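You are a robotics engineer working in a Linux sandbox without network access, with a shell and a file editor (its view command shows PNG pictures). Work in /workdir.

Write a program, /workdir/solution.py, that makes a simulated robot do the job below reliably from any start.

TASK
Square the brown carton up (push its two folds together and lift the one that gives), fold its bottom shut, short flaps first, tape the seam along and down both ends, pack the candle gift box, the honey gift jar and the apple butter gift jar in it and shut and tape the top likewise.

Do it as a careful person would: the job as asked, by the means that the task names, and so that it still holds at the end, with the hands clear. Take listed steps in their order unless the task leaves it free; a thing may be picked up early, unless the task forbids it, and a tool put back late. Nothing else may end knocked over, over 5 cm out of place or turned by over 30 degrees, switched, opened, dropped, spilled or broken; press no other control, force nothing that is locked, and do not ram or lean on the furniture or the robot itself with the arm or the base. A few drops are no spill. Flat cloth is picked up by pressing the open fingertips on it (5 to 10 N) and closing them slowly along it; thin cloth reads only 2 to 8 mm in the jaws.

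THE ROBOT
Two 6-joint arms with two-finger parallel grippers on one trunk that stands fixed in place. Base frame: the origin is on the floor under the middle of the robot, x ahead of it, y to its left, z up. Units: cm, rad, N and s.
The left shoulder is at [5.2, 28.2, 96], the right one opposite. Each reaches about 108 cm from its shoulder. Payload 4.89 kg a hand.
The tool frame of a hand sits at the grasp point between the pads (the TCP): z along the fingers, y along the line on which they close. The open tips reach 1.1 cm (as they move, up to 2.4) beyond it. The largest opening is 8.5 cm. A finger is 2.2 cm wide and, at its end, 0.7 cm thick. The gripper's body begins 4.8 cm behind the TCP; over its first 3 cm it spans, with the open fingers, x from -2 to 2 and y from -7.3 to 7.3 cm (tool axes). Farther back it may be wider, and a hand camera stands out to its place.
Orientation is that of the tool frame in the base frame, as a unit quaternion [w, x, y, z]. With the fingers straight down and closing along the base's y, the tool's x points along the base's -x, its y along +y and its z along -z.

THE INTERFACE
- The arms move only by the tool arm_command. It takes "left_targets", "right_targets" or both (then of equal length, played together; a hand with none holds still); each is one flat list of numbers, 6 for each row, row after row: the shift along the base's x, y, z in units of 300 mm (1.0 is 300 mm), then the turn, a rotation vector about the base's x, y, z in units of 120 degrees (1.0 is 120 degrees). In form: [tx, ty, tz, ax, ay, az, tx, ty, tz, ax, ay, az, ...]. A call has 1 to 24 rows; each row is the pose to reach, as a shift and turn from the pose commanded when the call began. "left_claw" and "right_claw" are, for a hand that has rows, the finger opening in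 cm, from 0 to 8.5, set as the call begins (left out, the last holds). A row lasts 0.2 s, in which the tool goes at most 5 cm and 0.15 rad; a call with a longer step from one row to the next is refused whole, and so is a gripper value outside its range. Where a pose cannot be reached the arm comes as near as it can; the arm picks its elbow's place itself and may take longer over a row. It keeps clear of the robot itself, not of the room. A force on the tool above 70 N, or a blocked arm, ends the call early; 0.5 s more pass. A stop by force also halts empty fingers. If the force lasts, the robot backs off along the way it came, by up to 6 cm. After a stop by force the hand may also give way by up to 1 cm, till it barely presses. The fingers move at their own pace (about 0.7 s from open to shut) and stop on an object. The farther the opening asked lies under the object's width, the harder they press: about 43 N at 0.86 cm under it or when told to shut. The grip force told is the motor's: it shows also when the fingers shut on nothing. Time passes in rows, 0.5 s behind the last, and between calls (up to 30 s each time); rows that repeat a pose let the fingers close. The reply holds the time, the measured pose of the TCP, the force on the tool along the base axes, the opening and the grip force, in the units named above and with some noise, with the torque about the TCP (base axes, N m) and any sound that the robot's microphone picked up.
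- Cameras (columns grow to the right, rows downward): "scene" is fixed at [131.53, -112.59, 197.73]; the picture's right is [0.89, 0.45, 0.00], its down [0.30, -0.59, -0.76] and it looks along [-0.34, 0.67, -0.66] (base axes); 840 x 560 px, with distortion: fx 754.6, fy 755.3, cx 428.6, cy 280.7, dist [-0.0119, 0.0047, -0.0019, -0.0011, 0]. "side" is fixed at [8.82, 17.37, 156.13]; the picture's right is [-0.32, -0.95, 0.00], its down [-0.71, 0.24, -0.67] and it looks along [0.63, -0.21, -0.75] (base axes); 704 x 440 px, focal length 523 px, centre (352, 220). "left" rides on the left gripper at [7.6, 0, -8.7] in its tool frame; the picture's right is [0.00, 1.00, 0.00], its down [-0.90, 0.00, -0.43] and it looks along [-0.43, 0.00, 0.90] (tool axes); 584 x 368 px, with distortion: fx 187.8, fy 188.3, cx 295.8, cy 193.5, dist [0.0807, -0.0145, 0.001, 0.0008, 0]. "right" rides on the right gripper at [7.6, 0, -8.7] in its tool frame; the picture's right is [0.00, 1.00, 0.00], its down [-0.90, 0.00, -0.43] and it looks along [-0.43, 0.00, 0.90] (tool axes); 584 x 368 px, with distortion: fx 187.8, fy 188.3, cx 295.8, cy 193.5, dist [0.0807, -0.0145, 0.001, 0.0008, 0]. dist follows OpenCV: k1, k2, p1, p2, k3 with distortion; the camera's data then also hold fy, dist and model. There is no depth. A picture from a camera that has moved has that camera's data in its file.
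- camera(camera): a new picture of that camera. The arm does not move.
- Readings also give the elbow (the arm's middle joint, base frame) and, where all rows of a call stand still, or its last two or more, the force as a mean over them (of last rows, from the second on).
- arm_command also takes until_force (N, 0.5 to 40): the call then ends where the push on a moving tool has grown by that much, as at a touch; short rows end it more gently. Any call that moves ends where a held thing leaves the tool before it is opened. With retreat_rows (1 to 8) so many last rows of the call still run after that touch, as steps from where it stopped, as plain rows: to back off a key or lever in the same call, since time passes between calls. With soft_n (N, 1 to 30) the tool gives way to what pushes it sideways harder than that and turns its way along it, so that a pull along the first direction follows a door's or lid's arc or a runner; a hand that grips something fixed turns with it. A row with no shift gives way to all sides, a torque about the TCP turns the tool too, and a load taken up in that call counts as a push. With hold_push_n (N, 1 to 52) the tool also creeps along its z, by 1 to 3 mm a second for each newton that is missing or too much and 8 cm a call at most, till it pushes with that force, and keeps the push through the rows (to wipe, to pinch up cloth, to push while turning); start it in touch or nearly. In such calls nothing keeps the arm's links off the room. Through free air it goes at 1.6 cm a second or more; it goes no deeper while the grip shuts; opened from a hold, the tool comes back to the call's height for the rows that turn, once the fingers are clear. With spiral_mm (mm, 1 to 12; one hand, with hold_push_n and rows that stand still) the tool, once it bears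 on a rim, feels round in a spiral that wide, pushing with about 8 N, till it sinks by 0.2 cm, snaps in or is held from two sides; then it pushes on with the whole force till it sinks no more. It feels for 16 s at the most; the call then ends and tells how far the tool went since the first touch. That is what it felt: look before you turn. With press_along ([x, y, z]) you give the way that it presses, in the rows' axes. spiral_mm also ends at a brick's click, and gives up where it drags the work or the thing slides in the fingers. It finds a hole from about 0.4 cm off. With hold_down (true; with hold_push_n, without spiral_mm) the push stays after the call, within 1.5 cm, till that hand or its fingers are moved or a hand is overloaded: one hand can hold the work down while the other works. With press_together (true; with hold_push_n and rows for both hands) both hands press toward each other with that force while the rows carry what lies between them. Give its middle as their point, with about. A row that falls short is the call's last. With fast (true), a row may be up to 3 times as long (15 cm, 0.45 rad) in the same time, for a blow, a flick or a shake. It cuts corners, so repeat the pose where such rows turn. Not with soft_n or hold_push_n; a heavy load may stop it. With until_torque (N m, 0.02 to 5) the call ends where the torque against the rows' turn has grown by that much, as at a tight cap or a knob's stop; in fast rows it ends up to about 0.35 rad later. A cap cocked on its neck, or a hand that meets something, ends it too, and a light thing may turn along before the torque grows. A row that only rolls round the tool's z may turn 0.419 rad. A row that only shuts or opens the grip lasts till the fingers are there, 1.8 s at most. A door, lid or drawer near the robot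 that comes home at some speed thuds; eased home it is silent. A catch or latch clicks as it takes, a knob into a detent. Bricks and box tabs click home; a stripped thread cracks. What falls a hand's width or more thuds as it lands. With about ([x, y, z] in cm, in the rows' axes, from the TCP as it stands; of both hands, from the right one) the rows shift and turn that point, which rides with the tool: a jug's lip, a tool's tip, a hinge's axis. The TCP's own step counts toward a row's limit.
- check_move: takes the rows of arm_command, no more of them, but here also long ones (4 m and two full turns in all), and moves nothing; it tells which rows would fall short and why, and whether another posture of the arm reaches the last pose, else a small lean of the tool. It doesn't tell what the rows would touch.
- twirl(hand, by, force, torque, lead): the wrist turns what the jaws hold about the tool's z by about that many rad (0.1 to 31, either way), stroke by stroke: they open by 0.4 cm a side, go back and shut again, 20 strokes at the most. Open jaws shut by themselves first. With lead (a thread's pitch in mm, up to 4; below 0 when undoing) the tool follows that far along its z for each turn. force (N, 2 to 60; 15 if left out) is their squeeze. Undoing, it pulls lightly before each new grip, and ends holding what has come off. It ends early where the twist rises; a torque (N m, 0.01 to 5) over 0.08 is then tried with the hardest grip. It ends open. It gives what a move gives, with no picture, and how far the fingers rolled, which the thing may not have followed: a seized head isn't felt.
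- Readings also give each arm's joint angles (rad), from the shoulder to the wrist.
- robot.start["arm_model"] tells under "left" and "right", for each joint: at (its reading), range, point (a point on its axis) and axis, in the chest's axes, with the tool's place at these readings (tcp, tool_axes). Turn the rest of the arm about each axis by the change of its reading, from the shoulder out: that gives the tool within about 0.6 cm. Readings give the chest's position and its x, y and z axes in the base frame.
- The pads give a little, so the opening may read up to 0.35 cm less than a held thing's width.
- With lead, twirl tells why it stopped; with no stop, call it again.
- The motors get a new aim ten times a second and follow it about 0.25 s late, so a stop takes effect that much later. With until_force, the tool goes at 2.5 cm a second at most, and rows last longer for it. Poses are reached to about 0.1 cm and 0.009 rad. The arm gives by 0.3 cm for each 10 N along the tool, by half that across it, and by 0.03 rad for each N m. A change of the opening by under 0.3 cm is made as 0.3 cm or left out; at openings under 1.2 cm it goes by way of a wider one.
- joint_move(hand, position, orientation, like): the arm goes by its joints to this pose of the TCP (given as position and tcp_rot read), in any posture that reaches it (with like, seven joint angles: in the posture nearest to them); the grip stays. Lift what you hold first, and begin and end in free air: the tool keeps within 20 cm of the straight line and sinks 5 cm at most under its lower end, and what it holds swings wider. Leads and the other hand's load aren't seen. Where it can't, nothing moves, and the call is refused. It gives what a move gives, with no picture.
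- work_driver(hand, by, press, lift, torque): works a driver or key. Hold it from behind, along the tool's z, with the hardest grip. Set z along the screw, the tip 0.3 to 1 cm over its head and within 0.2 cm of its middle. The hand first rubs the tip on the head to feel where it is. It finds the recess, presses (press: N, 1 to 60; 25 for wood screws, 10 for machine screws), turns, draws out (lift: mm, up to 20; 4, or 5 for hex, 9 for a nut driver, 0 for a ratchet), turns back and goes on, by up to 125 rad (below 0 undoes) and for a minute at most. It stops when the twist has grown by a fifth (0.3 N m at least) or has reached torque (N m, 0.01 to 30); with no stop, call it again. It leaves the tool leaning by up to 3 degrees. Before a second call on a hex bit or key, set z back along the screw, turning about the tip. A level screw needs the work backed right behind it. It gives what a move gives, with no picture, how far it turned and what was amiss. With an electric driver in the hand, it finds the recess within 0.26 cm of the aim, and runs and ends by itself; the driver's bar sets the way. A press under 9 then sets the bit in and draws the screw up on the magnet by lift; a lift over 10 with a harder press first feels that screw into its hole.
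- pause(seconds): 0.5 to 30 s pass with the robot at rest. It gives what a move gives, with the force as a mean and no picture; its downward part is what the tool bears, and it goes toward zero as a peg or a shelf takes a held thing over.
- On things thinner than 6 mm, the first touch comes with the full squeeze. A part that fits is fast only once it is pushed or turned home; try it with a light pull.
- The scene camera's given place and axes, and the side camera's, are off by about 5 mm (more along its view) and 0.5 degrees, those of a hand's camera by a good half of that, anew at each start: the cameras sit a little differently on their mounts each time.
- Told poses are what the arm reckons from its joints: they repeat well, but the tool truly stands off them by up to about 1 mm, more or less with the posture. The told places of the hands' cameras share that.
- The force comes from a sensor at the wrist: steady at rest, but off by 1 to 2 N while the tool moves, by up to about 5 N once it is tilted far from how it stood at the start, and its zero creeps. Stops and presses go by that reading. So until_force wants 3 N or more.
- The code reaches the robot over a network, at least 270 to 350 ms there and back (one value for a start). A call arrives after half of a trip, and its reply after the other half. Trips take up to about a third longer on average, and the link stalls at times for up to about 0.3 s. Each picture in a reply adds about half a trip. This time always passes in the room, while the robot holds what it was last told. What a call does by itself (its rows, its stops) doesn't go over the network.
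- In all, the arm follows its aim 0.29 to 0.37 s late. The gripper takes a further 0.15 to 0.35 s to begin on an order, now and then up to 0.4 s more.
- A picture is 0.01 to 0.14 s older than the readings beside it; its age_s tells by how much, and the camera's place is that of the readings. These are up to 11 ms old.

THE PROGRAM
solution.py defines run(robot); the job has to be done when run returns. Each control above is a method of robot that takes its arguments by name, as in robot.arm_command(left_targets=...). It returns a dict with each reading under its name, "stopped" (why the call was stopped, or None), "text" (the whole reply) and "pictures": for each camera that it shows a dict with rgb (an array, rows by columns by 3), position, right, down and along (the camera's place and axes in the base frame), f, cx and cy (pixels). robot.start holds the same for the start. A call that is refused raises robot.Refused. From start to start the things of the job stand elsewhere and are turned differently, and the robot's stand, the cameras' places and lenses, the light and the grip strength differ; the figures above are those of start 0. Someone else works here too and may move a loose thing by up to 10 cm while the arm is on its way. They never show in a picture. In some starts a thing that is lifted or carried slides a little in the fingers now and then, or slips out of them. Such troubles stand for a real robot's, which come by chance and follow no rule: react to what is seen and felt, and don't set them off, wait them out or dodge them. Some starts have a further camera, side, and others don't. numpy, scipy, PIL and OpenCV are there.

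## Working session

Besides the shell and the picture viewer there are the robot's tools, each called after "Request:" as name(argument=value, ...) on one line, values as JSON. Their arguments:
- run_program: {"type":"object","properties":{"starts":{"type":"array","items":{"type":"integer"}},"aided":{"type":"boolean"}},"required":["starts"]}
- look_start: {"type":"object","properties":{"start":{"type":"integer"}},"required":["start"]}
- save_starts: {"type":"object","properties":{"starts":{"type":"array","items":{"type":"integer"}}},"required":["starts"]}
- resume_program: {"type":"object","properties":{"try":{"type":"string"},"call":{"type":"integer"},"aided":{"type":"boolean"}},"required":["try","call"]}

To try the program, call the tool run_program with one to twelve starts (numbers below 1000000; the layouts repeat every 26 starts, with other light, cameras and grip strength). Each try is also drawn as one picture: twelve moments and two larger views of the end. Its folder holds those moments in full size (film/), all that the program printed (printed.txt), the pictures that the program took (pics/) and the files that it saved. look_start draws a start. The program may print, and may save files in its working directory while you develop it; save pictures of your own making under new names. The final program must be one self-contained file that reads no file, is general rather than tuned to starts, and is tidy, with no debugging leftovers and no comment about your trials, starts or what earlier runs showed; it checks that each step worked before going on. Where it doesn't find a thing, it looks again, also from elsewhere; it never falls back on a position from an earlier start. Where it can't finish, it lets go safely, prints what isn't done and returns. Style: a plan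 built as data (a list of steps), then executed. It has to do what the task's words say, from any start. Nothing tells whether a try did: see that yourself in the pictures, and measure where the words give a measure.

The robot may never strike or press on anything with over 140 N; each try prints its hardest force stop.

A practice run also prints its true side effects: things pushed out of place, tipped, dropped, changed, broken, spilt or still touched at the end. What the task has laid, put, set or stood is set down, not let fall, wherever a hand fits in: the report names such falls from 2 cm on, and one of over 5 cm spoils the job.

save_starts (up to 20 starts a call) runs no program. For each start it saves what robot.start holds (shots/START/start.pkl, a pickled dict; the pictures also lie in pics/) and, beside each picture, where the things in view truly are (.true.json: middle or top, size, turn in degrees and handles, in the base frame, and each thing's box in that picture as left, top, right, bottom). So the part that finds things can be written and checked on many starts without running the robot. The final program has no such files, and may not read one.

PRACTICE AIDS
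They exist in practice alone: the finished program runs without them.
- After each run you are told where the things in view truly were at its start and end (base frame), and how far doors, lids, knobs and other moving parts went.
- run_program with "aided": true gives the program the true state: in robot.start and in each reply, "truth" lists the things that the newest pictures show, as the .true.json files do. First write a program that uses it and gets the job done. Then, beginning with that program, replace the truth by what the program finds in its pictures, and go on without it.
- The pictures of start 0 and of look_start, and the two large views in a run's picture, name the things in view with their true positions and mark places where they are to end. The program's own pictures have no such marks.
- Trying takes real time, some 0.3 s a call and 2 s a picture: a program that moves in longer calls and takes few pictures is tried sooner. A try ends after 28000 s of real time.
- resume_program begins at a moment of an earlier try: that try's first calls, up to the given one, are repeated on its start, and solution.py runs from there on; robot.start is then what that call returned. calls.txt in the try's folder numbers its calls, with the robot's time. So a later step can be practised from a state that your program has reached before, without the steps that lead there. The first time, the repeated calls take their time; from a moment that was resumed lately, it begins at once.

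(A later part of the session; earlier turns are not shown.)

```bash
cd /workdir; cat src/6_poses* src/7_carton*
```

```text
# ---------------------------------------------------------------- where the hands go at the carton
# A spot is the middle of the carton's footprint. The left hand works on its -u end and its +v side.

def at_ends(spot):
    return ('left', -spot.u), ('right', spot.u)


def at_sides(spot):
    return ('left', spot.v), ('right', -spot.v)


def watch_poses(match):
    """Both hands looking at the carton from its ends."""
    if match.kind is FLAT:
        return {hand: overlook(hand, match.spot.p + vec(0, side, 0), 30) for hand, side in (('left', 17), ('right', -17))}
    top = extent(match)[:, 2].max() - TABLE
    return {hand: within_reach(hand, Pose(match.spot.at(z=max(top, 15) + 7) + out * 19, leaning(-out, 28)))
            for hand, out in at_ends(match.spot)}


def slide_poses(spot, way, reach):
    """Shut fingertips on the flat carton, on either side of its middle."""
    line = spot.step(yaw=way)
    return {hand: touching(line.at(z=1.3) + out * reach, UP, leaning(-out, 12), 0) for hand, out in at_ends(line)}


def heel_pose(spot, lean, gap=0.0):
    """The left fingers at the foot of the fold that stays on the table."""
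    R = leaning(spot.u, lean)
    return Pose(spot.at(-HALF_LENGTH - gap, 0, 0.05 + 2.5 * sin(lean)) - R @ vec(-1.1, 0, tip_reach(5)), R)


def fold_pose(spot, angle, press=0.0, depth=1.6):
    """The right fingers against the fold that rises, with the end walls at this angle to the table."""
    lean = float(np.interp(angle, [60, 85, 105, 115], [0, 25, 45, 55]))
    R, normal = leaning(-spot.u, -lean), spot.u * cos(lean) + UP * sin(lean)
    fold = spot.at(HALF_LENGTH + 2 * HALF_WIDTH * cos(angle), 0, BOARD + 2 * HALF_WIDTH * sin(angle))
    fold += normal * (BOARD * max(sin(angle - lean), sin(lean)) - press)
    return Pose(fold - R @ vec(-1.1, 0, tip_reach(5) - depth), R)


CLAMP_CLAWS = {'left': 6.0, 'right': 0.0}


def clamp_poses(spot, height, share, gap):
    """The hands against the end walls, part way through a quarter turn: the left one drives, the right is the pivot."""
    rolls = {'left': 45 - 90 * share, 'right': 44 - 44 * share}
    return {hand: touching(spot.at(z=height) + out * (END + gap), out,
                           frame(-out * cos(60) - spin(spot.u, rolls[hand]) @ UP * sin(60), out), CLAMP_CLAWS[hand])
            for hand, out in at_ends(spot)}


def flap_pose(hinge, out, angle, radius, lean, opening, gap):
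    """Fingertips on the outside of a flap that is folded inward by this angle."""
    along, normal = UP * cos(angle) - out * sin(angle), out * cos(angle) + UP * sin(angle)
    R = leaning(-out, lean)
    if angle < -lean:
        return Pose(hinge + along * FLAP + R @ vec(1.45 + gap, 0, 2.0 - tip_reach(opening)), R)
    return touching(hinge + along * radius + normal * (BOARD + gap), normal, R, opening)


def short_flap_poses(spot, hinge, angle, gap=0.0):
    return {hand: flap_pose(spot.at(z=hinge - 0.05) + out * HALF_LENGTH, out, angle, 5.5 - max(angle, 0) / 145, 22, 3, gap)
            for hand, out in at_ends(spot)}


def long_flap_poses(spot, hinge, angle, gap=0.0):
    return {hand: flap_pose(spot.at(z=hinge + 0.15) + out * HALF_WIDTH, out, angle, 5.5 - max(angle, 0) / 100, 25, 6, gap)
            for hand, out in at_sides(spot)}


def spread_poses(spot, angle, gap=0.0):
    """Fingertips on the insides of the long top flaps, which are folded outward by this angle."""
    poses = {}
    for (hand, out), (_, end) in zip(at_sides(spot), at_ends(spot)):
        along, normal = UP * cos(angle) + out * sin(angle), UP * sin(angle) - out * cos(angle)
        point = spot.at(z=TOP_HINGE + 0.1) + out * HALF_WIDTH + end * 4 + along * 5.8 + normal * gap
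        poses[hand] = touching(point, normal, frame(-UP, out), 3)
    return poses


def straddle(spot, hinge, angle):
    """The pose and opening in which the left hand holds both long flaps at this angle, a finger on each."""
    opening = min(8.5, 2 * (HALF_WIDTH - 5.6 * sin(angle) + BOARD * cos(angle)))
    return touching(spot.at(-3, 0, hinge + 5.6 * cos(angle) + BOARD * sin(angle)), UP, leaning(spot.u, 25), opening), opening


def pin_pose(spot, top):
    """The left fingertips on the shut carton, beside the tape and out of the gun's way."""
    return touching(spot.at(-4, 5.8, top), UP, frame(spot.u * 1.19 - spot.v * 1.43 - UP, spot.v), 0)


# The hand in the gun's frame, and the gun as balls in the hand's frame.
GUN_GRIP = Pose(vec(3.5, 0, 0.4), frame(vec(1, 0, -1), vec(1, 0, 1)))
GUN_LOAD = [(*(vec(u, v, 0) - GUN_GRIP.p) @ GUN_GRIP.R, radius)
            for u, v, radius in ((-4.5, 0, 2.4), (*ROLL, 5.8), (18.5, -1, 3.2), (22.5, -2.8, 3.0))]


def gun_grip_pose(spot):
    return Pose(spot.world(GUN_GRIP.p + UP * GUN_AXIS_HEIGHT), spot.axes.T @ GUN_GRIP.R)


def roller_pose(spot, u, z, facing, press, lean, roller=ROLLER):
    """The right hand bearing with the gun's roller on the point (u, z) of a face, allowing for how the grip gives.

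    The face looks toward +u at 0 and up at 90. The gun hangs straight down at a lean of 0.
    """
    normal, along = spot.u * cos(facing) + UP * sin(facing), spot.u * sin(lean) - UP * cos(lean)
    across = cross(-spot.v, along)
    give = press * (0.04 * along * (along @ normal) + 0.12 * across * (across @ normal))
    axes = np.column_stack([along, across, -spot.v])
    origin = spot.at(u, 0, z) + normal * ROLLER_RADIUS - give - axes @ roller
    return Pose(origin + axes @ GUN_GRIP.p, axes @ GUN_GRIP.R)


# How each gift is held: its width, and the TCP's place on it. How it is packed: the TCP's place, and the tool's tilt.
Handling = namedtuple('Handling', 'width offset height radius place tilt')
HANDLING = {CANDLES.name: Handling(4.8, 2.0, 3.2, 6.5, (5.2, 2.0, 1.3), 14),
            HONEY.name: Handling(5.35, 0.0, 5.3, 2.7, (-0.6, 3.3, 0.4), 0),
            APPLE_BUTTER.name: Handling(5.35, 0.0, 5.3, 2.7, (-0.6, -3.3, 0.4), 0)}


def packed_pose(spot, name):
    how = HANDLING[name]
    return Pose(spot.at(*how.place) + UP * how.height, spin(-spot.v, how.tilt) @ frame(-UP, -spot.v * np.sign(how.place[1])))


# ---------------------------------------------------------------- choosing where to work

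Station = namedtuple('Station', 'poses load', defaults=((),))


def squaring_stations(flat):
    spot = flat.step(-HALF_WIDTH)
    return [Station({'left': heel_pose(spot, 0, 1.5), 'right': fold_pose(spot, 0, -1.5, 0.3)}),
            Station({'left': heel_pose(spot, 38, 0.5), 'right': fold_pose(spot, 105)}),
            Station({'right': fold_pose(spot, 135)})]


def carrying_stations(flat, work):
    return [Station(clamp_poses(flat.step(-HALF_WIDTH).toward(work, share), SIDE, 0, gap))
            for share, gap in ((0, 3), (0, 0), (0.3, 0), (0.6, 0))]


def making_stations(spot):
    stations = [Station(clamp_poses(spot, *place))
                for place in ((SIDE, 0, 3), (HALF_TUBE, 0, 3), (13, 0.25, 0), (16, 0.45, 0), (HALF_TUBE, 1, 3), (6, 1, 3))]
    for hinge, wide in ((BOTTOM_HINGE, 0), (TOP_HINGE, -55)):
        top = hinge + 0.4
        stations += [Station(short_flap_poses(spot, hinge, angle, gap)) for angle, gap in ((0, 3), (140, 0))]
        stations += [Station(long_flap_poses(spot, hinge, angle, gap)) for angle, gap in ((wide, 2), (90, 0))]
        stations += [Station({'left': straddle(spot, hinge, 90)[0], 'right': roller_pose(spot, *place)}, GUN_LOAD)
                     for place in ((END + 4, top - 6, 0, 0, 0), (3, top, 90, 0, 0))]
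        stations += [Station({'left': pin_pose(spot, top), 'right': roller_pose(spot, *place)}, GUN_LOAD)
                     for place in ((-4, top, 90, 0, 20), (-END, top - 1, 180, 0, 56), (-END - 3, top - 6, 180, 0, 50))]
    stations += [Station(spread_poses(spot, angle)) for angle in (0, 80)]
    return stations + [Station({hand: packed_pose(spot, kind.name)}) for kind in GOODS for hand in HANDS]


def carpet(spot, half_u, half_v):
    """Small balls that cover a rectangle on the table."""
    points = spot.world(block(np.linspace(-half_u, half_u, 11), np.linspace(-half_v, half_v, 8), (1,)))
    return np.column_stack([points, np.full(len(points), 0.5)])


def bodies(station):
    return [body(hand, joints(hand, pose)[0], station.load if hand == 'right' else ())[1] for hand, pose in station.poses.items()]


class Planner:
    """Chooses where the carton is squared and made up, and where gifts that are in the way wait meanwhile."""
    MOVABLE = ('table', 'carton', *HANDLING)

    def __init__(self, eyes, bench):
        self.eyes, self.bench = eyes, bench
        self.square = self.work = self.busy = None

    def margins(self, stations, without=MOVABLE):
        """For each station the least room: to the joints' limits, between the arms, and to what is on the table."""
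        margins = []
        for station in stations:
            balls = bodies(station)
            gaps = [arm_gap(one[:ARM_BALLS], other) for one, other in itertools.permutations(balls, 2)]
            margins.append(min(self.bench.headroom(np.vstack(balls), without), *gaps,
                               *(room(hand, pose) for hand, pose in station.poses.items())))
        return np.array(margins)

    def support(self, spot, half_u, half_v):
        return self.bench.read(self.bench.inset, spot.world(block((-half_u, half_u), (-half_v, half_v), (0,)))).min()

    def squaring_margins(self, flat):
        return np.append(self.margins(squaring_stations(flat) + carrying_stations(flat, self.work)),
                         [self.support(flat, HALF_FLAT + 2, 4), self.support(flat, HALF_FLAT, HALF_TUBE) + 5,
                          self.bench.headroom(carpet(flat, HALF_FLAT, HALF_TUBE), self.MOVABLE) + 1])

    def making_margins(self, spot):
        return np.append(self.margins(making_stations(spot)),
                         [self.support(spot, END, SIDE), self.bench.headroom(carpet(spot, END, 16), self.MOVABLE)])

    def slide_route(self, start, goal):
        """The spots through which the flat carton passes, turning on the way or at its end, and the room round it."""
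        routes = [[start.toward(goal, share) for share in np.linspace(0, 1, 9)]]
        shifted = Spot(*goal.p[:2], start.yaw)
        routes.append([a.toward(b, share) for a, b in ((start, shifted), (shifted, goal)) for share in np.linspace(0, 1, 5)])
        rooms = [min(3.0, *(self.bench.headroom(carpet(spot, HALF_FLAT, HALF_TUBE), self.MOVABLE) for spot in route[2:]))
                 for route in routes]
        return routes[int(np.argmax(rooms))], max(rooms)

    def best_spot(self, worth, start):
        """Starts from the best few of some spots that face the robot, on the way from the start to before its chest."""
        def improved(seed):
            return seed.step(*climb(lambda state: worth(seed.step(*state)), vec(0, 0, 0), (1, 1, 3), [(-40, 40)] * 3, 4, 1))

        seeds = [Spot(*start.toward(Spot(60, -5), share).p[:2], yaw) for share in (0, 0.3, 0.6, 0.9) for yaw in (-45, -65, -85)]
        return max(map(improved, sorted(seeds, key=worth)[-4:]), key=worth)

    def choose(self):
        flat = self.eyes.spot(FLAT)

        def ease(margins):
            return -float((np.maximum(4 - margins, 0) ** 2).sum())

        def squaring_worth(spot):
            return (ease(np.append(self.squaring_margins(spot), self.slide_route(flat, spot)[1] + 1))
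                    - 0.1 * norm(spot.p - flat.p) - 0.03 * abs(wrap(spot.yaw - flat.yaw)))

        self.work = self.best_spot(lambda spot: ease(self.making_margins(spot)) - 0.1 * norm(spot.p - flat.p), flat)
        self.square = flat if self.squaring_margins(flat).min() >= 2 else self.best_spot(squaring_worth, flat)
        if min(self.squaring_margins(self.square).min(), self.making_margins(self.work).min()) < 0:
            raise Trouble('there is no place on the table where the arms can work on the carton')
        stations = squaring_stations(self.square) + carrying_stations(self.square, self.work) + making_stations(self.work)
        balls = [ball for station in stations for ball in bodies(station)]
        balls += [carpet(spot, HALF_FLAT, HALF_TUBE) for spot in self.slide_route(flat, self.square)[0]]
        balls += [carpet(self.square.step(-HALF_WIDTH).toward(self.work, share), END + 4, 16) for share in (0, 0.5, 1)]
        balls = np.vstack(balls)
        self.busy = balls[balls[:, 2] - balls[:, 3] < TABLE + 12]

    def elbow_room(self, places, radius):
        """The room between gifts at these places and all that moves while the carton is made up."""
        beside = np.linalg.norm(places[:, None, :2] - self.busy[None, :, :2], axis=2) - radius
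        return (np.hypot(np.maximum(beside, 0), np.maximum(self.busy[:, 2] - TABLE - JAR_HEIGHT, 0)) - self.busy[:, 3]).min(axis=1)

    def in_the_way(self, kind):
        return self.elbow_room(self.eyes.spot(kind).p[None], HANDLING[kind.name].radius)[0] < 2.5

    def parking(self, kind, hand):
        """The nearest free place that is out of the way and within this hand's reach, if there is one."""
        radius, heights = HANDLING[kind.name].radius, self.bench.heights(('table', kind.name))
        free = (self.bench.inset > radius + 3) & (depth_inside(heights <= 0) > radius + 7)
        places = Bench.CELLS[::2, ::2][free[::2, ::2]]
        places = places[self.elbow_room(places, radius) > 4.5]
        for place in sorted(places, key=lambda place: norm(place - self.eyes.spot(kind).p)):
            if self.margins([Station({hand: Pose(place + UP * 4, leaning(outward(hand, place), 0))})], ('table', kind.name))[0] > 3:
                return place
        return None


# ---------------------------------------------------------------- working on the carton

def both(opening):
    return dict.fromkeys(HANDS, opening)


class Carton:
    """Slides, squares, turns and folds the carton."""

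    def __init__(self, arms, eyes, planner):
        self.arms, self.eyes, self.planner = arms, eyes, planner

    def look(self, *kinds):
        return self.eyes.inspect(watch_poses, *kinds)

    def come_down(self, poses, claws, height=7.0):
        self.arms.travel(lifted(poses, height), claws)
        self.arms.approach(poses)

    def rise(self, height):
        self.arms.move(lifted(self.arms.aim, height), step=2.0)

    def slide_once(self, route):
        """Takes the flat carton along a route under two fingertips, set as far apart as the arms allow."""
        def worth(choice):
            stations = [slide_poses(spot, *choice) for spot in (route[0], route[len(route) // 2], route[-1])]
            on_table = min(self.planner.bench.read(self.planner.bench.inset, pose.p) for poses in stations for pose in poses.values())
            return 3 * min(3.0, on_table, self.planner.margins(map(Station, stations)).min()) + choice[1]

        choice = max(((way, reach) for way in range(0, 360, 15) for reach in (7, 9, 11, 13, 15, 17)
                      if reach * abs(cos(way)) <= HALF_FLAT - 2.5 and reach * abs(sin(way)) <= HALF_TUBE - 2.5), key=worth)
        start = slide_poses(route[0], *choice)
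        self.arms.travel(lifted(start, 2.5), both(0))
        heights = {hand: self.arms.feel(hand, -UP * 4.5)[2] - start[hand].p[2] - 0.3 for hand in HANDS}
        self.arms.move(*({hand: moved(pose, UP * heights[hand]) for hand, pose in slide_poses(spot, *choice).items()}
                         for spot in route), step=1.0, turn=0.06)
        self.rise(6)
        self.eyes.expect(FLAT, route[-1])

    def slide(self):
        """Brings the flat carton to where it can be squared."""
        goal = self.planner.square
        enough = min(1.5, self.planner.squaring_margins(goal).min() - 0.8)
        for _ in range(7):
            spot = self.look(FLAT).spot
            if spot.near(goal, 3, 8) and self.planner.squaring_margins(spot).min() >= enough:
                return
            route = self.planner.slide_route(spot, goal)[0]
            self.slide_once([stop for stop in route if abs(wrap(stop.yaw - spot.yaw)) <= 45])
        raise Trouble('the carton does not slide to its place')

    def open_up(self, spot):
        """Pushes the two folds together and lifts the one that gives. Tells the spot as the fingers felt it."""
        arms = self.arms
        arms.travel(lifted({'left': heel_pose(spot, 0, 1.5), 'right': fold_pose(spot, 0, -1.7, 0.3)}, 3), both(5))
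        for hand in HANDS:
            arms.feel(hand, -UP * 4)
            if arms.aim[hand].p[2] > TABLE + tip_reach(5) + 0.5:
                raise Trouble(f'the {hand} hand came down on the carton')
            arms.shift(hand, UP * 0.05)
        arms.feel('right', -spot.u * 5, force=8)
        heel, fold = arms.aim['left'], arms.aim['right']
        if abs((fold.p - heel.p) @ spot.u - 2 * HALF_FLAT - 2.0) > 1.0:
            raise Trouble('the folds are not between the hands')
        spot = spot.step(spot.local(heel.p)[0] + HALF_LENGTH + 1.1)
        arms.move({'left': moved(heel, spot.u * 1.4), 'right': moved(fold, -spot.u * 1.65)}, step=0.2)
        arms.move(*({'left': moved(heel, spot.u * push), 'right': fold_pose(spot, angle, press, depth)}
                    for angle, push, press, depth in ((5, 1.4, 1.65, 1.0), (10, 1.4, 1.6, 1.0), (20, 0.8, 1.0, 1.0),
                                                      (30, 0.4, 0.5, 1.3), (45, 0.2, 0.3, 1.6), (60, 0.0, 0.1, 1.6))), step=0.6)
        return spot

    def square(self):
        """Opens the carton into a tube and bends it past square, since its creases spring back."""
        arms, match = self.arms, self.look(self.eyes.known['carton'].kind)
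        if match.kind is FLAT:
            self.slide()
            spot, angle = self.open_up(self.eyes.spot(FLAT).step(-HALF_WIDTH)), 60
        else:
            spot, angle = match.spot, match.extras[0]
            self.come_down({'left': heel_pose(spot, 0, 1.0), 'right': fold_pose(spot, angle, -1.5)}, both(5), 15)
        self.eyes.expect(TUBE, spot, (angle,))
        arms.move({'left': heel_pose(spot, 0, 0.5)}, {'left': heel_pose(spot, 38, 1.0)}, {'left': heel_pose(spot, 38, 0.5)},
                  step=1.0, turn=0.08)
        arms.move(*({'right': fold_pose(spot, a, 0.1)} for a in np.arange(angle + 5, 108, 5)), step=1.3)
        arms.move(*({'left': moved(heel_pose(spot, 38, gap), UP * height), 'right': fold_pose(spot, a, 0.2)}
                    for gap, height, a in ((6.5, 3, 108), (14.5, 12, 112))), step=2.0)
        arms.move(*({'right': fold_pose(spot, a, 0.2)} for a in range(115, 136, 5)), step=1.0)
        arms.wait(15)
        arms.move(*({'right': fold_pose(spot, a, 0.2 if a > 100 else -0.2)} for a in range(130, 59, -5)), step=1.3)
        arms.shift('right', UP * 8)
        self.eyes.expect(TUBE, spot)
        self.check_square()

    def check_square(self):
        match = self.look(TUBE)
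        if match.extras[0] < 12:
            self.eyes.expect(FLAT, match.spot.step(HALF_WIDTH))
        if match.extras[0] < 68:
            raise Trouble(f'the walls stand at only {match.extras[0]:.0f} degrees')

    def carry(self, start, goal, heights, turning, lift=1.5):
        """Squeezes the carton between the hands and sets it on another spot, with or without a quarter turn there."""
        def poses(spot, share, gap, raised=0.0):
            angle = 90 * share * turning
            return clamp_poses(spot, heights[0] * cos(angle) + heights[1] * sin(angle) + raised, share, gap)

        def ease(share):
            return self.planner.margins([Station(poses(spot, share, 3)) for spot in route]).min()

        arms, route = self.arms, [start.toward(goal, share) for share in np.linspace(0, 1, 6)]
        first = 0 if turning else max((0.5, 0.25, 0.75, 0, 1), key=lambda share: min(ease(share), 3))
        if ease(first) < -1.5:
            raise Trouble('the arms cannot get round the carton')
        arms.travel(lifted(poses(start, first, 5.5), 8), CLAMP_CLAWS)
        arms.approach(poses(start, first, 3.0))
        rest = {hand: arms.force(hand) for hand in HANDS}
        arms.move(poses(start, first, -0.35), step=0.4)
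        raised = 0.0
        try:
            if min((arms.force(hand) - rest[hand]) @ out for hand, out in at_ends(start)) < 3:
                raise Trouble('the carton is not between the hands')
            raised = lift
            arms.move(*(poses(spot, first, -0.35, lift) for spot in route),
                      *(poses(goal, share, -0.35, lift) for share in np.linspace(0, 1, 13) if turning), step=1.5)
        finally:
            held = lifted(arms.aim, -raised)
            apart = unit((held['right'].p - held['left'].p) * vec(1, 1, 0))
            opened = [{'left': moved(held['left'], -apart * gap), 'right': moved(held['right'], apart * gap)} for gap in (0.85, 3.4, 5.9)]
            arms.move(held, opened[0], step=0.4)
            arms.move(opened[1], lifted(opened[2], 10), step=1.5)

    def turn(self, before, after, heights):
        """Turns the carton by a quarter, away from the robot, onto the work spot."""
        match = self.look(before, after) if self.eyes.known['carton'].kind is after else self.look(before)
        if match.kind is before:
            middle = match.spot.step(HALF_WIDTH * cos(match.extras[0])) if before is TUBE else match.spot
            self.carry(middle, self.planner.work, heights, True)
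            self.eyes.expect(after, self.planner.work)
            if self.look(after, before).kind is not after:
                raise Trouble('the carton did not turn')

    def settle(self, kind):
        """Finds the standing carton, and takes it back to the work spot if it has come far from there."""
        match = self.look(kind)
        if not match.spot.near(self.planner.work, 3, 8):
            height = HALF_TUBE if kind is BOTTOM_UP else 6.3
            self.carry(match.spot, self.planner.work, (height, height), False, 0.6 if kind is BOTTOM_UP else 0.0)
            self.eyes.expect(kind, self.planner.work, match.extras)
            match = self.look(kind)
        return match

    def bend(self, poses, angles, seconds, guarded=()):
        """Takes a pair of flaps through angles and holds them at the last. Both hands must feel their flap there."""
        rest = {hand: self.arms.force(hand) for hand in HANDS}
        if guarded and self.arms.move(*map(poses, guarded), step=0.5, until=20):
            self.arms.move(poses(guarded[0]), step=1.0)
            raise Jammed('the flaps catch on something')
        self.arms.move(*map(poses, angles), step=0.7)
        self.arms.wait(seconds)
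        if min(norm(self.arms.force(hand) - rest[hand]) for hand in HANDS) < 1.3:
            raise Trouble('a hand has missed its flap')

    def fold_short_flaps(self, kind, hinge):
        """Bends both short flaps far past level and holds them there, so that they stay down."""
        match = self.settle(kind)
        poses = partial(short_flap_poses, match.spot, hinge)
        self.come_down(poses(0, 3), both(3))
        self.bend(poses, range(151, 158, 3), 15, guarded=range(0, 150, 5))
        self.arms.move(*map(poses, range(150, 59, -10)), lifted(poses(60), 10), step=1.2)
        self.eyes.expect(kind, match.spot, (90, 90, *match.extras[2:]))

    def fold_long_flaps(self, kind, hinge, start):
        """Folds both long flaps down from an angle and holds them, so that one hand can shut them later."""
        spot = self.settle(kind).spot
        poses = partial(long_flap_poses, spot, hinge)
        self.come_down(poses(start, 2.0), both(6))
        try:
            self.bend(poses, range(65, 101, 5), 20, guarded=range(start, 61, 5))
        except Jammed:
            self.rise(10)
            self.fold_short_flaps(kind, hinge)
            raise
        self.arms.move(*map(poses, range(95, 19, -5)), lifted(poses(20, 3), 6), step=1.0)
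        self.eyes.expect(kind, spot, (90, 90, 52, 52))

    def spread_flaps(self):
        """Bends the long top flaps outward, to make room for a hand."""
        spot = self.settle(UPRIGHT).spot
        poses = partial(spread_poses, spot)
        self.come_down(poses(0, 1.5), both(3))
        self.bend(poses, range(0, 81, 5), 2)
        self.arms.move(*map(poses, range(75, 19, -5)), lifted(poses(20), 8), step=1.5)
        self.eyes.expect(UPRIGHT, spot, (0, 0, -44, -44))
```

```bash
cd /workdir; cat src/8_gifts* src/9_plan*; cat dev/b.sh dev/s.sh dev/f.sh dev/p.sh dev/lg.sh dev/ed.py
```

```text
# ---------------------------------------------------------------- handling the gifts

class Gifts:
    """Moves gifts out of the way, and packs them."""

    def __init__(self, arms, eyes, planner, carton):
        self.arms, self.eyes, self.planner, self.carton = arms, eyes, planner, carton
        self.packed, self.held = set(), {}

    def grasps(self, kind, spot):
        how = HANDLING[kind.name]
        ways = [heading(spot.yaw + turn) for turn in range(0, 360, kind.period or 20)]
        return [Pose(spot.at(z=how.height) - way * how.offset, frame(-UP, way)) for way in ways]

    def ease(self, hand, kind, pose):
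        """The room that a hand has at a grasp, with a slight liking for its camera on the robot's side."""
        margins = self.planner.margins([Station({hand: pose}), Station({hand: moved(pose, UP * 10)})], ('table', kind.name))
        return min(margins.min(), 5.0) - 0.5 * pose.R[:, 0] @ outward(hand, pose.p)

    def best_grasp(self, hand, kind, spot):
        return max(self.grasps(kind, spot), key=partial(self.ease, hand, kind))

    def pick(self, hand, kind):
        """Takes a gift from above."""
        arms, how = self.arms, HANDLING[kind.name]
        arms.travel({other: aside(other) for other in HANDS if other != hand})
        spot = self.eyes.inspect(lambda match: {hand: moved(self.best_grasp(hand, kind, match.spot), UP * 10)}, kind, tolerance=2.0).spot
        grasp = max(self.grasps(kind, spot), key=lambda pose: pose.R[:, 0] @ arms.aim[hand].R[:, 0])
        arms.move({hand: moved(grasp, UP * 7)})
        for height in (3, 0):
            arms.approach({hand: moved(grasp, UP * height)})
            near = fit(self.eyes.take(hand), kind, spot, stride=1.0)
            if not (near.sound and near.spot.near(spot, 1.2, 15)):
                raise Trouble(f'the {kind.name} is no longer under the hand')
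        arms.grip(hand, how.width - 0.45, how.width, [(how.offset + x, 0, how.height - 2.7, 3.0) for x in (2.7 - how.radius, how.radius - 2.7)])
        self.held[hand] = kind
        self.eyes.bench.note(kind.name, None)
        arms.shift(hand, UP * 3, step=1.5)

    def set_down(self, hand, kind, pose, height):
        """Lowers a gift from a height until it stands, and lets go only then."""
        arms = self.arms
        arms.travel({hand: moved(pose, UP * height)})
        if not arms.move({hand: moved(pose, -UP * 1.5)}, step=0.5, until=4.0) or arms.aim[hand].p[2] > pose.p[2] + 2.4:
            raise Trouble(f'the {kind.name} did not come to stand')
        arms.release(hand, HANDLING[kind.name].width + 0.9)
        arms.move({hand: moved(pose, UP * max(height, 9))}, step=2.0)

    def put_on_table(self, hand, kind, place):
        spots = [Spot(*place[:2], yaw) for yaw in range(0, 180, 30 if kind.period else 180)]
        pose, spot = max(((self.best_grasp(hand, kind, spot), spot) for spot in spots), key=lambda pair: self.ease(hand, kind, pair[0]))
        self.set_down(hand, kind, pose, 3)
        self.eyes.expect(kind, spot)

    def put_down_held(self):
        for hand, kind in self.held.items():
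            if self.arms.load[hand] and self.arms.load[hand] is not GUN_LOAD:
                place = self.planner.parking(kind, hand)
                self.put_on_table(hand, kind, self.eyes.spot(kind).p if place is None else place)

    def hands_for(self, kind):
        """The hands that can take a gift where it is; the left one first, unless it is short of room."""
        eases = {hand: min(self.ease(hand, kind, self.best_grasp(hand, kind, self.eyes.spot(kind))), 1.5) for hand in HANDS}
        if max(eases.values()) < -2:
            raise Trouble(f'no hand can get at the {kind.name}')
        return sorted((hand for hand in HANDS if eases[hand] >= -2), key=lambda hand: -eases[hand])

    def set_aside(self, kind):
        for hand in self.hands_for(kind):
            place = self.planner.parking(kind, hand)
            if place is not None:
                self.pick(hand, kind)
                self.put_on_table(hand, kind, place)
                if not self.eyes.inspect(lambda _: {hand: self.arms.aim[hand]}, kind).spot.near(Spot(*place[:2]), 2.5):
                    raise Trouble(f'the {kind.name} is not where it was put')
                return
        raise Trouble(f'there is no free place for the {kind.name}')

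    def clear_the_way(self):
        """Sets aside the gifts that stand where the carton and the hands will be."""
        for kind in sorted(GOODS, key=lambda kind: -norm(self.eyes.spot(kind).p - self.planner.work.p)):
            if self.planner.in_the_way(kind):
                self.set_aside(kind)

    def pack(self, kind):
        spot, hand, how = self.carton.settle(UPRIGHT).spot, self.hands_for(kind)[0], HANDLING[kind.name]
        self.pick(hand, kind)
        self.set_down(hand, kind, packed_pose(spot, kind.name), TOP_HINGE + FLAP + 2)
        shown = agreement(self.eyes.take(hand)[0], placed(kind.shape, spot.step(*how.place[:2], 90).step(-how.offset)))[0]
        print('   in carton', round(shown, 2))
        if shown < 0.5 * kind.least:
            raise Trouble(f'the {kind.name} is not to be seen in the carton')
        self.packed.add(kind.name)


# ---------------------------------------------------------------- taping

class TapeGun:
    """Fetches the tape gun with the right hand, lays a strip with it and puts it back."""
    PRESS = 6.5

    def __init__(self, arms, eyes, planner, carton):
        self.arms, self.eyes, self.planner, self.carton = arms, eyes, planner, carton
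        self.home = self.mark = None
        self.roller = ROLLER

    def over(self, spot):
        grip = gun_grip_pose(spot)
        return moved(grip, UP * 9 - grip.R[:, 2] * 3)

    def grip_room(self, spot):
        return room('right', gun_grip_pose(spot), self.over(spot))

    def finger_on_handle(self, spot):
        """The shut fingertips on the end of the handle, as upright and as far across it as they can reach."""
        point, poses = spot.at(-5, 0, GUN_AXIS_HEIGHT + 1.7), []
        for across, tilt, turn in itertools.product((0.5, 0.1, -0.3), range(20, 71, 3), (-9, 9, -14, 14)):
            way = spin(UP, turn) @ outward('right', point)
            pose = touching(point + way * (1.1 * cos(tilt) + across), UP, leaning(way, tilt) @ np.diag([-1, -1, 1]), 0)
            poses.append((min(room('right', pose), 1.2) + 0.5 * across, pose))
        return max(poses, key=lambda choice: choice[0])[1]

    def drag(self, spot):
        """Pulls the gun by the end of its handle, the way that will leave it easiest to grip."""
        def trailed(way, length):
            tail, yaw = spot.at(-5), spot.yaw
            for _ in range(length):
                tail, yaw = tail + heading(way), yaw - math.degrees(sin(way - yaw) / 14)
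            return Spot(*tail[:2], yaw).step(5)

        def worth(choice):
            after, finger = trailed(*choice), moved(start, heading(choice[0]) * choice[1])
            free = min(self.planner.support(after, 6, 2), self.planner.bench.headroom(carpet(after.step(9), 16, 6), ('table', GUN.name)))
            return min(self.grip_room(after), 4) + 3 * min(free - 3, room('right', finger) - 0.5, 0) - 0.05 * choice[1]

        start = self.finger_on_handle(spot)
        way, length = max(((way, length) for way in range(0, 360, 10) for length in (4, 7, 10, 13)
                           if cos(way - spot.yaw) < 0.3), key=worth)
        self.arms.travel({'right': moved(start, UP * 4 - start.R[:, 2] * 4)}, {'right': 0})
        self.arms.move({'right': moved(start, UP * 2)}, step=1.5)
        if self.arms.feel('right', -UP * 4, force=6)[2] > start.p[2] - 1.5:
            self.arms.shift('right', -UP * 0.4)
            self.arms.shift('right', heading(way) * length, step=0.6)
            self.eyes.expect(GUN, trailed(way, length))
        self.arms.shift('right', UP * 6 - start.R[:, 2] * 2, step=1.5)

    def roll_in_hand(self):
        """Where the hand's camera sees the red middle of the roll, in the gun's frame."""
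        hand, view = self.arms.pose('right'), self.eyes.take('right')[0]
        face = np.dstack([*np.meshgrid(np.arange(-5, 5, 0.1), np.arange(-5, 5, 0.1)), np.full((100, 100), 2.4)])
        points = hand.p + (face + vec(*ROLL, 0) - GUN_GRIP.p) @ GUN_GRIP.R @ hand.R.T
        red = view.sample(view.colours['red'], points) * (np.hypot(face[..., 0], face[..., 1]) < 5)
        return (face * red[..., None]).sum(axis=(0, 1))[:2] / (red.sum() + 1e-6)

    def check_hold(self):
        if norm(self.roll_in_hand() - self.mark) > 0.45:
            raise Slipped('the tape gun has slid in the fingers')

    def take(self):
        arms = self.arms
        for _ in range(6):
            spot = self.eyes.inspect(lambda match: {'right': overlook('right', match.spot.at(8), 28)}, GUN).spot
            if self.grip_room(spot) > 1.0:
                break
            self.drag(spot)
        else:
            raise Trouble('the tape gun does not come within reach')
        spot = self.eyes.inspect(lambda match: {'right': self.over(match.spot)}, GUN, tolerance=2.0).spot
        grip = gun_grip_pose(spot)
        arms.move({'right': moved(grip, UP * 4 - grip.R[:, 2] * 3)}, claws={'right': 6})
        arms.approach({'right': grip})
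        arms.grip('right', 0, 2.2, GUN_LOAD)
        self.eyes.bench.note(GUN.name, None)
        self.home, self.mark = spot, self.roll_in_hand()
        arms.shift('right', UP * 4, step=1.5)

    def put_back(self):
        arms = self.arms
        if arms.load['right'] is GUN_LOAD:
            grip = gun_grip_pose(self.home)
            arms.travel({'right': moved(grip, UP * 5)})
            arms.feel('right', -UP * 7, force=3.5)
            arms.release('right', 6)
            arms.shift('right', UP * 6 - grip.R[:, 2] * 4)
            self.eyes.expect(GUN, self.home)

    def gauge(self, spot):
        """Touches the table with the roller, to learn how far it stands from the hand."""
        pose = roller_pose(spot, END + 7, 0, 90, 0, 0)
        self.arms.travel({'right': moved(pose, UP * 3)})
        self.roller = ROLLER + vec(self.arms.feel('right', -UP * 5, force=3.5)[2] - pose.p[2], 0, 0)
        self.arms.shift('right', UP * 3)

    def shut_flaps(self, spot, hinge):
        self.arms.travel({'left': moved(straddle(spot, hinge, 30)[0], UP * 5)}, {'left': 8.5})
        for angle in (30, 40, 47, 55, 65, 80, 90):
            pose, opening = straddle(spot, hinge, angle)
            self.arms.move({'left': pose}, step=0.4, claws={'left': opening})

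    def roll(self, spot, track, facing, rest, press):
        """Rolls along a face through (u, z, lean), adjusting the press to the force felt. Tells the last press."""
        normal = spot.u * cos(facing) + UP * sin(facing)
        for u, z, lean in track:
            self.arms.move({'right': roller_pose(spot, u, z, facing, press, lean, self.roller)}, step=0.6, turn=0.08)
            press = float(np.clip(press + 0.5 * (self.PRESS - (self.arms.force('right') - rest) @ normal), -10, 30))
        return press

    def lay_strip(self, spot, top, tab):
        """Rolls the tape up the far end, along the seam and down the near end, and cuts it there."""
        arms = self.arms

        def at(*place):
            return {'right': roller_pose(spot, *place, self.roller)}

        arms.move(at(END + 2.5, top - tab, 0, 0, 0))
        rest = arms.force('right')
        far = END + (arms.feel('right', -spot.u * 4.5, force=3) - at(END, top - tab, 0, 0, 0)['right'].p) @ spot.u
        arms.shift('left', -UP * 0.6, step=0.3)
        press = self.roll(spot, [(far, top - down, 0) for down in (tab, tab, 4.3, 2.5, 1)], 0, rest, self.PRESS)
        arms.move(*(at(far - 0.45 + 0.45 * cos(facing), top - 0.45 + 0.45 * sin(facing), facing, self.PRESS, 0)
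                    for facing in (15, 30, 45, 60, 75, 90)), step=0.25)
        press = self.roll(spot, [(u, top, 0) for u in (10, 8.5, 6, 3)], 90, rest, self.PRESS + 3)
        pin = pin_pose(spot, top)
        arms.shift('left', UP * 3, step=0.5)
        arms.shift('left', spot.v * 10 - spot.u * 8 + UP * 3)
        arms.swing('left', moved(pin, spot.v * 6 - spot.u * 5 + UP * 4), 0)
        arms.move({'left': moved(pin, UP * 1.5)})
        arms.move({'left': moved(pin, -UP * 0.9)}, step=0.3)
        self.roll(spot, [(u, top, lean) for u, lean in ((0, 8), (-3, 17), (-6, 25), (-8.5, 31), (-10.6, 35))], 90, rest, press)
        near = -END - 0.15
        arms.move(*(at(near + 0.2 + 0.2 * cos(facing), top - 0.1 + 0.2 * sin(facing), facing, 0, lean)
                    for facing, lean in ((90, 38), (120, 44), (150, 50), (180, 56))), at(near, top - 1.4, 180, 0, 56), step=0.4)
        press = self.roll(spot, [(-END + 0.2, top - down, 56) for down in (1.4, 1.4, 2.4, 3.5, 4.6, tab)], 180, arms.force('right'), self.PRESS)
        arms.heard = ''
        for lean in (52, 48, 46, 44, 43, 42, 41, 40, 39, 38):
            arms.move(at(-END + 0.2, top - tab, 180, press - 3, lean), step=0.4)
            if 'snap' in arms.heard:
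                break
        arms.shift('right', -spot.u * (4 if 'snap' in arms.heard else 14), step=1.0)
        arms.shift('left', UP * 4, step=1.0)
        arms.shift('left', spot.v * 12 + UP * 6)
        arms.move(at(-END - 4, top + 5, 180, 0, 42), at(END + 5, top + 5, 90, 0, 0))

    def tape(self, kind, hinge):
        top = hinge + 0.4
        if self.eyes.sees_tape(self.carton.settle(kind).spot, top):
            return
        self.take()
        spot = self.eyes.inspect(lambda match: {'left': watch_poses(match)['left']}, kind).spot
        self.gauge(spot)
        self.check_hold()
        self.shut_flaps(spot, hinge)
        self.lay_strip(spot, top, 5.4)
        self.eyes.expect(kind, spot, (90, 90, 90, 90))
        self.put_back()
        if not self.eyes.sees_tape(self.carton.look(kind).spot, top):
            raise Trouble('the tape does not run along the seam and down both ends')


# ---------------------------------------------------------------- the job

Step = namedtuple('Step', 'what do')
TRIES = 3


class Job:
    def __init__(self, robot):
        self.bench = Bench()
        self.arms = Arms(robot, self.bench)
        self.eyes = Eyes(robot, self.arms, self.bench)
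        self.planner = Planner(self.eyes, self.bench)
        self.carton = Carton(self.arms, self.eyes, self.planner)
        self.gifts = Gifts(self.arms, self.eyes, self.planner, self.carton)
        self.gun = TapeGun(self.arms, self.eyes, self.planner, self.carton)

    def plan(self):
        carton, gifts, gun = self.carton, self.gifts, self.gun
        return [Step('find the things', self.eyes.take_stock),
                Step('choose where to work', self.planner.choose),
                Step('clear the way', gifts.clear_the_way),
                Step('square the carton', carton.square),
                Step('turn it bottom up', partial(carton.turn, TUBE, BOTTOM_UP, (SIDE, HALF_TUBE))),
                Step('fold the short bottom flaps', partial(carton.fold_short_flaps, BOTTOM_UP, BOTTOM_HINGE)),
                Step('fold the long bottom flaps', partial(carton.fold_long_flaps, BOTTOM_UP, BOTTOM_HINGE, 0)),
                Step('tape the bottom', partial(gun.tape, BOTTOM_UP, BOTTOM_HINGE)),
                Step('lay the carton on its side', partial(carton.turn, BOTTOM_UP, LYING, (HALF_TUBE, SIDE))),
                Step('stand it on its bottom', partial(carton.turn, LYING, UPRIGHT, (SIDE, 6.3))),
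                Step('spread the long top flaps', carton.spread_flaps),
                *(Step(f'pack the {kind.name}', partial(gifts.pack, kind)) for kind in GOODS),
                Step('fold the short top flaps', partial(carton.fold_short_flaps, UPRIGHT, TOP_HINGE)),
                Step('fold the long top flaps', partial(carton.fold_long_flaps, UPRIGHT, TOP_HINGE, -55)),
                Step('tape the top', partial(gun.tape, UPRIGHT, TOP_HINGE))]

    def let_go(self):
        """Gets the hands clear, and sets down whatever they hold."""
        for action in (*(partial(self.arms.back_off, hand) for hand in HANDS), self.gun.put_back, self.gifts.put_down_held):
            try:
                action()
            except Trouble as trouble:
                print(f'letting go: {trouble}')

    def attempt(self, step):
        for _ in range(TRIES):
            try:
                step.do()
                return True
            except Trouble as trouble:
                print(f'{step.what}: {trouble}')
                self.let_go()
        return False


def run(robot):
    job = Job(robot)
    plan = job.plan()
    for index, step in enumerate(plan):
        if not job.attempt(step):
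            print('Not done: ' + '; '.join(left.what for left in plan[index:]))
            return
    print('The carton is packed and taped.')
#!/bin/bash
# b.sh ['{opt}' [experiment file]] -> solution.py with spy (dev); b.sh final -> plain
cd /workdir; cat src/[0-9]*.py > tmp/sol.py; cat tmp/sol.py > solution.py
if [ "$1" != final ]; then echo "OPT = ${1:-{\}}" >> solution.py; cat dev/spy.py >> solution.py; fi
if [ -n "$2" ]; then cat dev/$2 >> solution.py; fi
python3 -c "import ast;ast.parse(open('/workdir/solution.py').read())"
#!/bin/bash
# s.sh n: troubles of the newest n runs
/workdir/dev/lg.sh $1 '^[^ =]|!!|force|seek' | grep -v "seek 10 " | cut -c1-${2:-150} | sed -e 's/The carton is packed and taped./OK/' | awk '/^##/{printf "\n%s ",$2; next}{printf "| %s ",$0}' | sed -e 's/  */ /g'; echo
#!/bin/bash
# f.sh run from to
d=$(ls -d /workdir/runs/${1/last/}*/ | tail -1)
awk -v a=$2 -v b=$3 '$1>=a && $1<=b' $d/forces.txt | sed -e 's/  */ /g' -e 's/\[ /[/g' -e 's/stopped in row/STOP/' -e 's/_run_code\.//' | cut -c1-${4:-150}
#!/bin/bash
# p.sh run fromcall tocall [scale cols]: pictures by the spy's call numbers -> tmp/a.png
cd /workdir/tmp; python3 t6.py "$@"
#!/bin/bash
# lg.sh [n] [grep pattern]: logs of the newest n runs
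for d in $(ls -d /workdir/runs/*/ | tail -${1:-1}); do echo "## $(basename $d)"; grep -E "${2:-.}" $d/log.txt | cut -c1-200; done
def sub(f,*pairs):
    f='/workdir/src/'+f if not f.startswith('/') else f
    s=open(f).read()
    for a,b in zip(pairs[::2],pairs[1::2]):
        assert s.count(a)==1,(f,a,s.count(a))
        s=s.replace(a,b)
    open(f,'w').write(s)
def cut(f,a,b,new):
    f='/workdir/src/'+f
    s=open(f).read(); assert s.count(a)==1,(f,a,s.count(a))
    i=s.index(a); j=s.index(b,i+1) if b else len(s)
    open(f,'w').write(s[:i]+new+s[j:])
```

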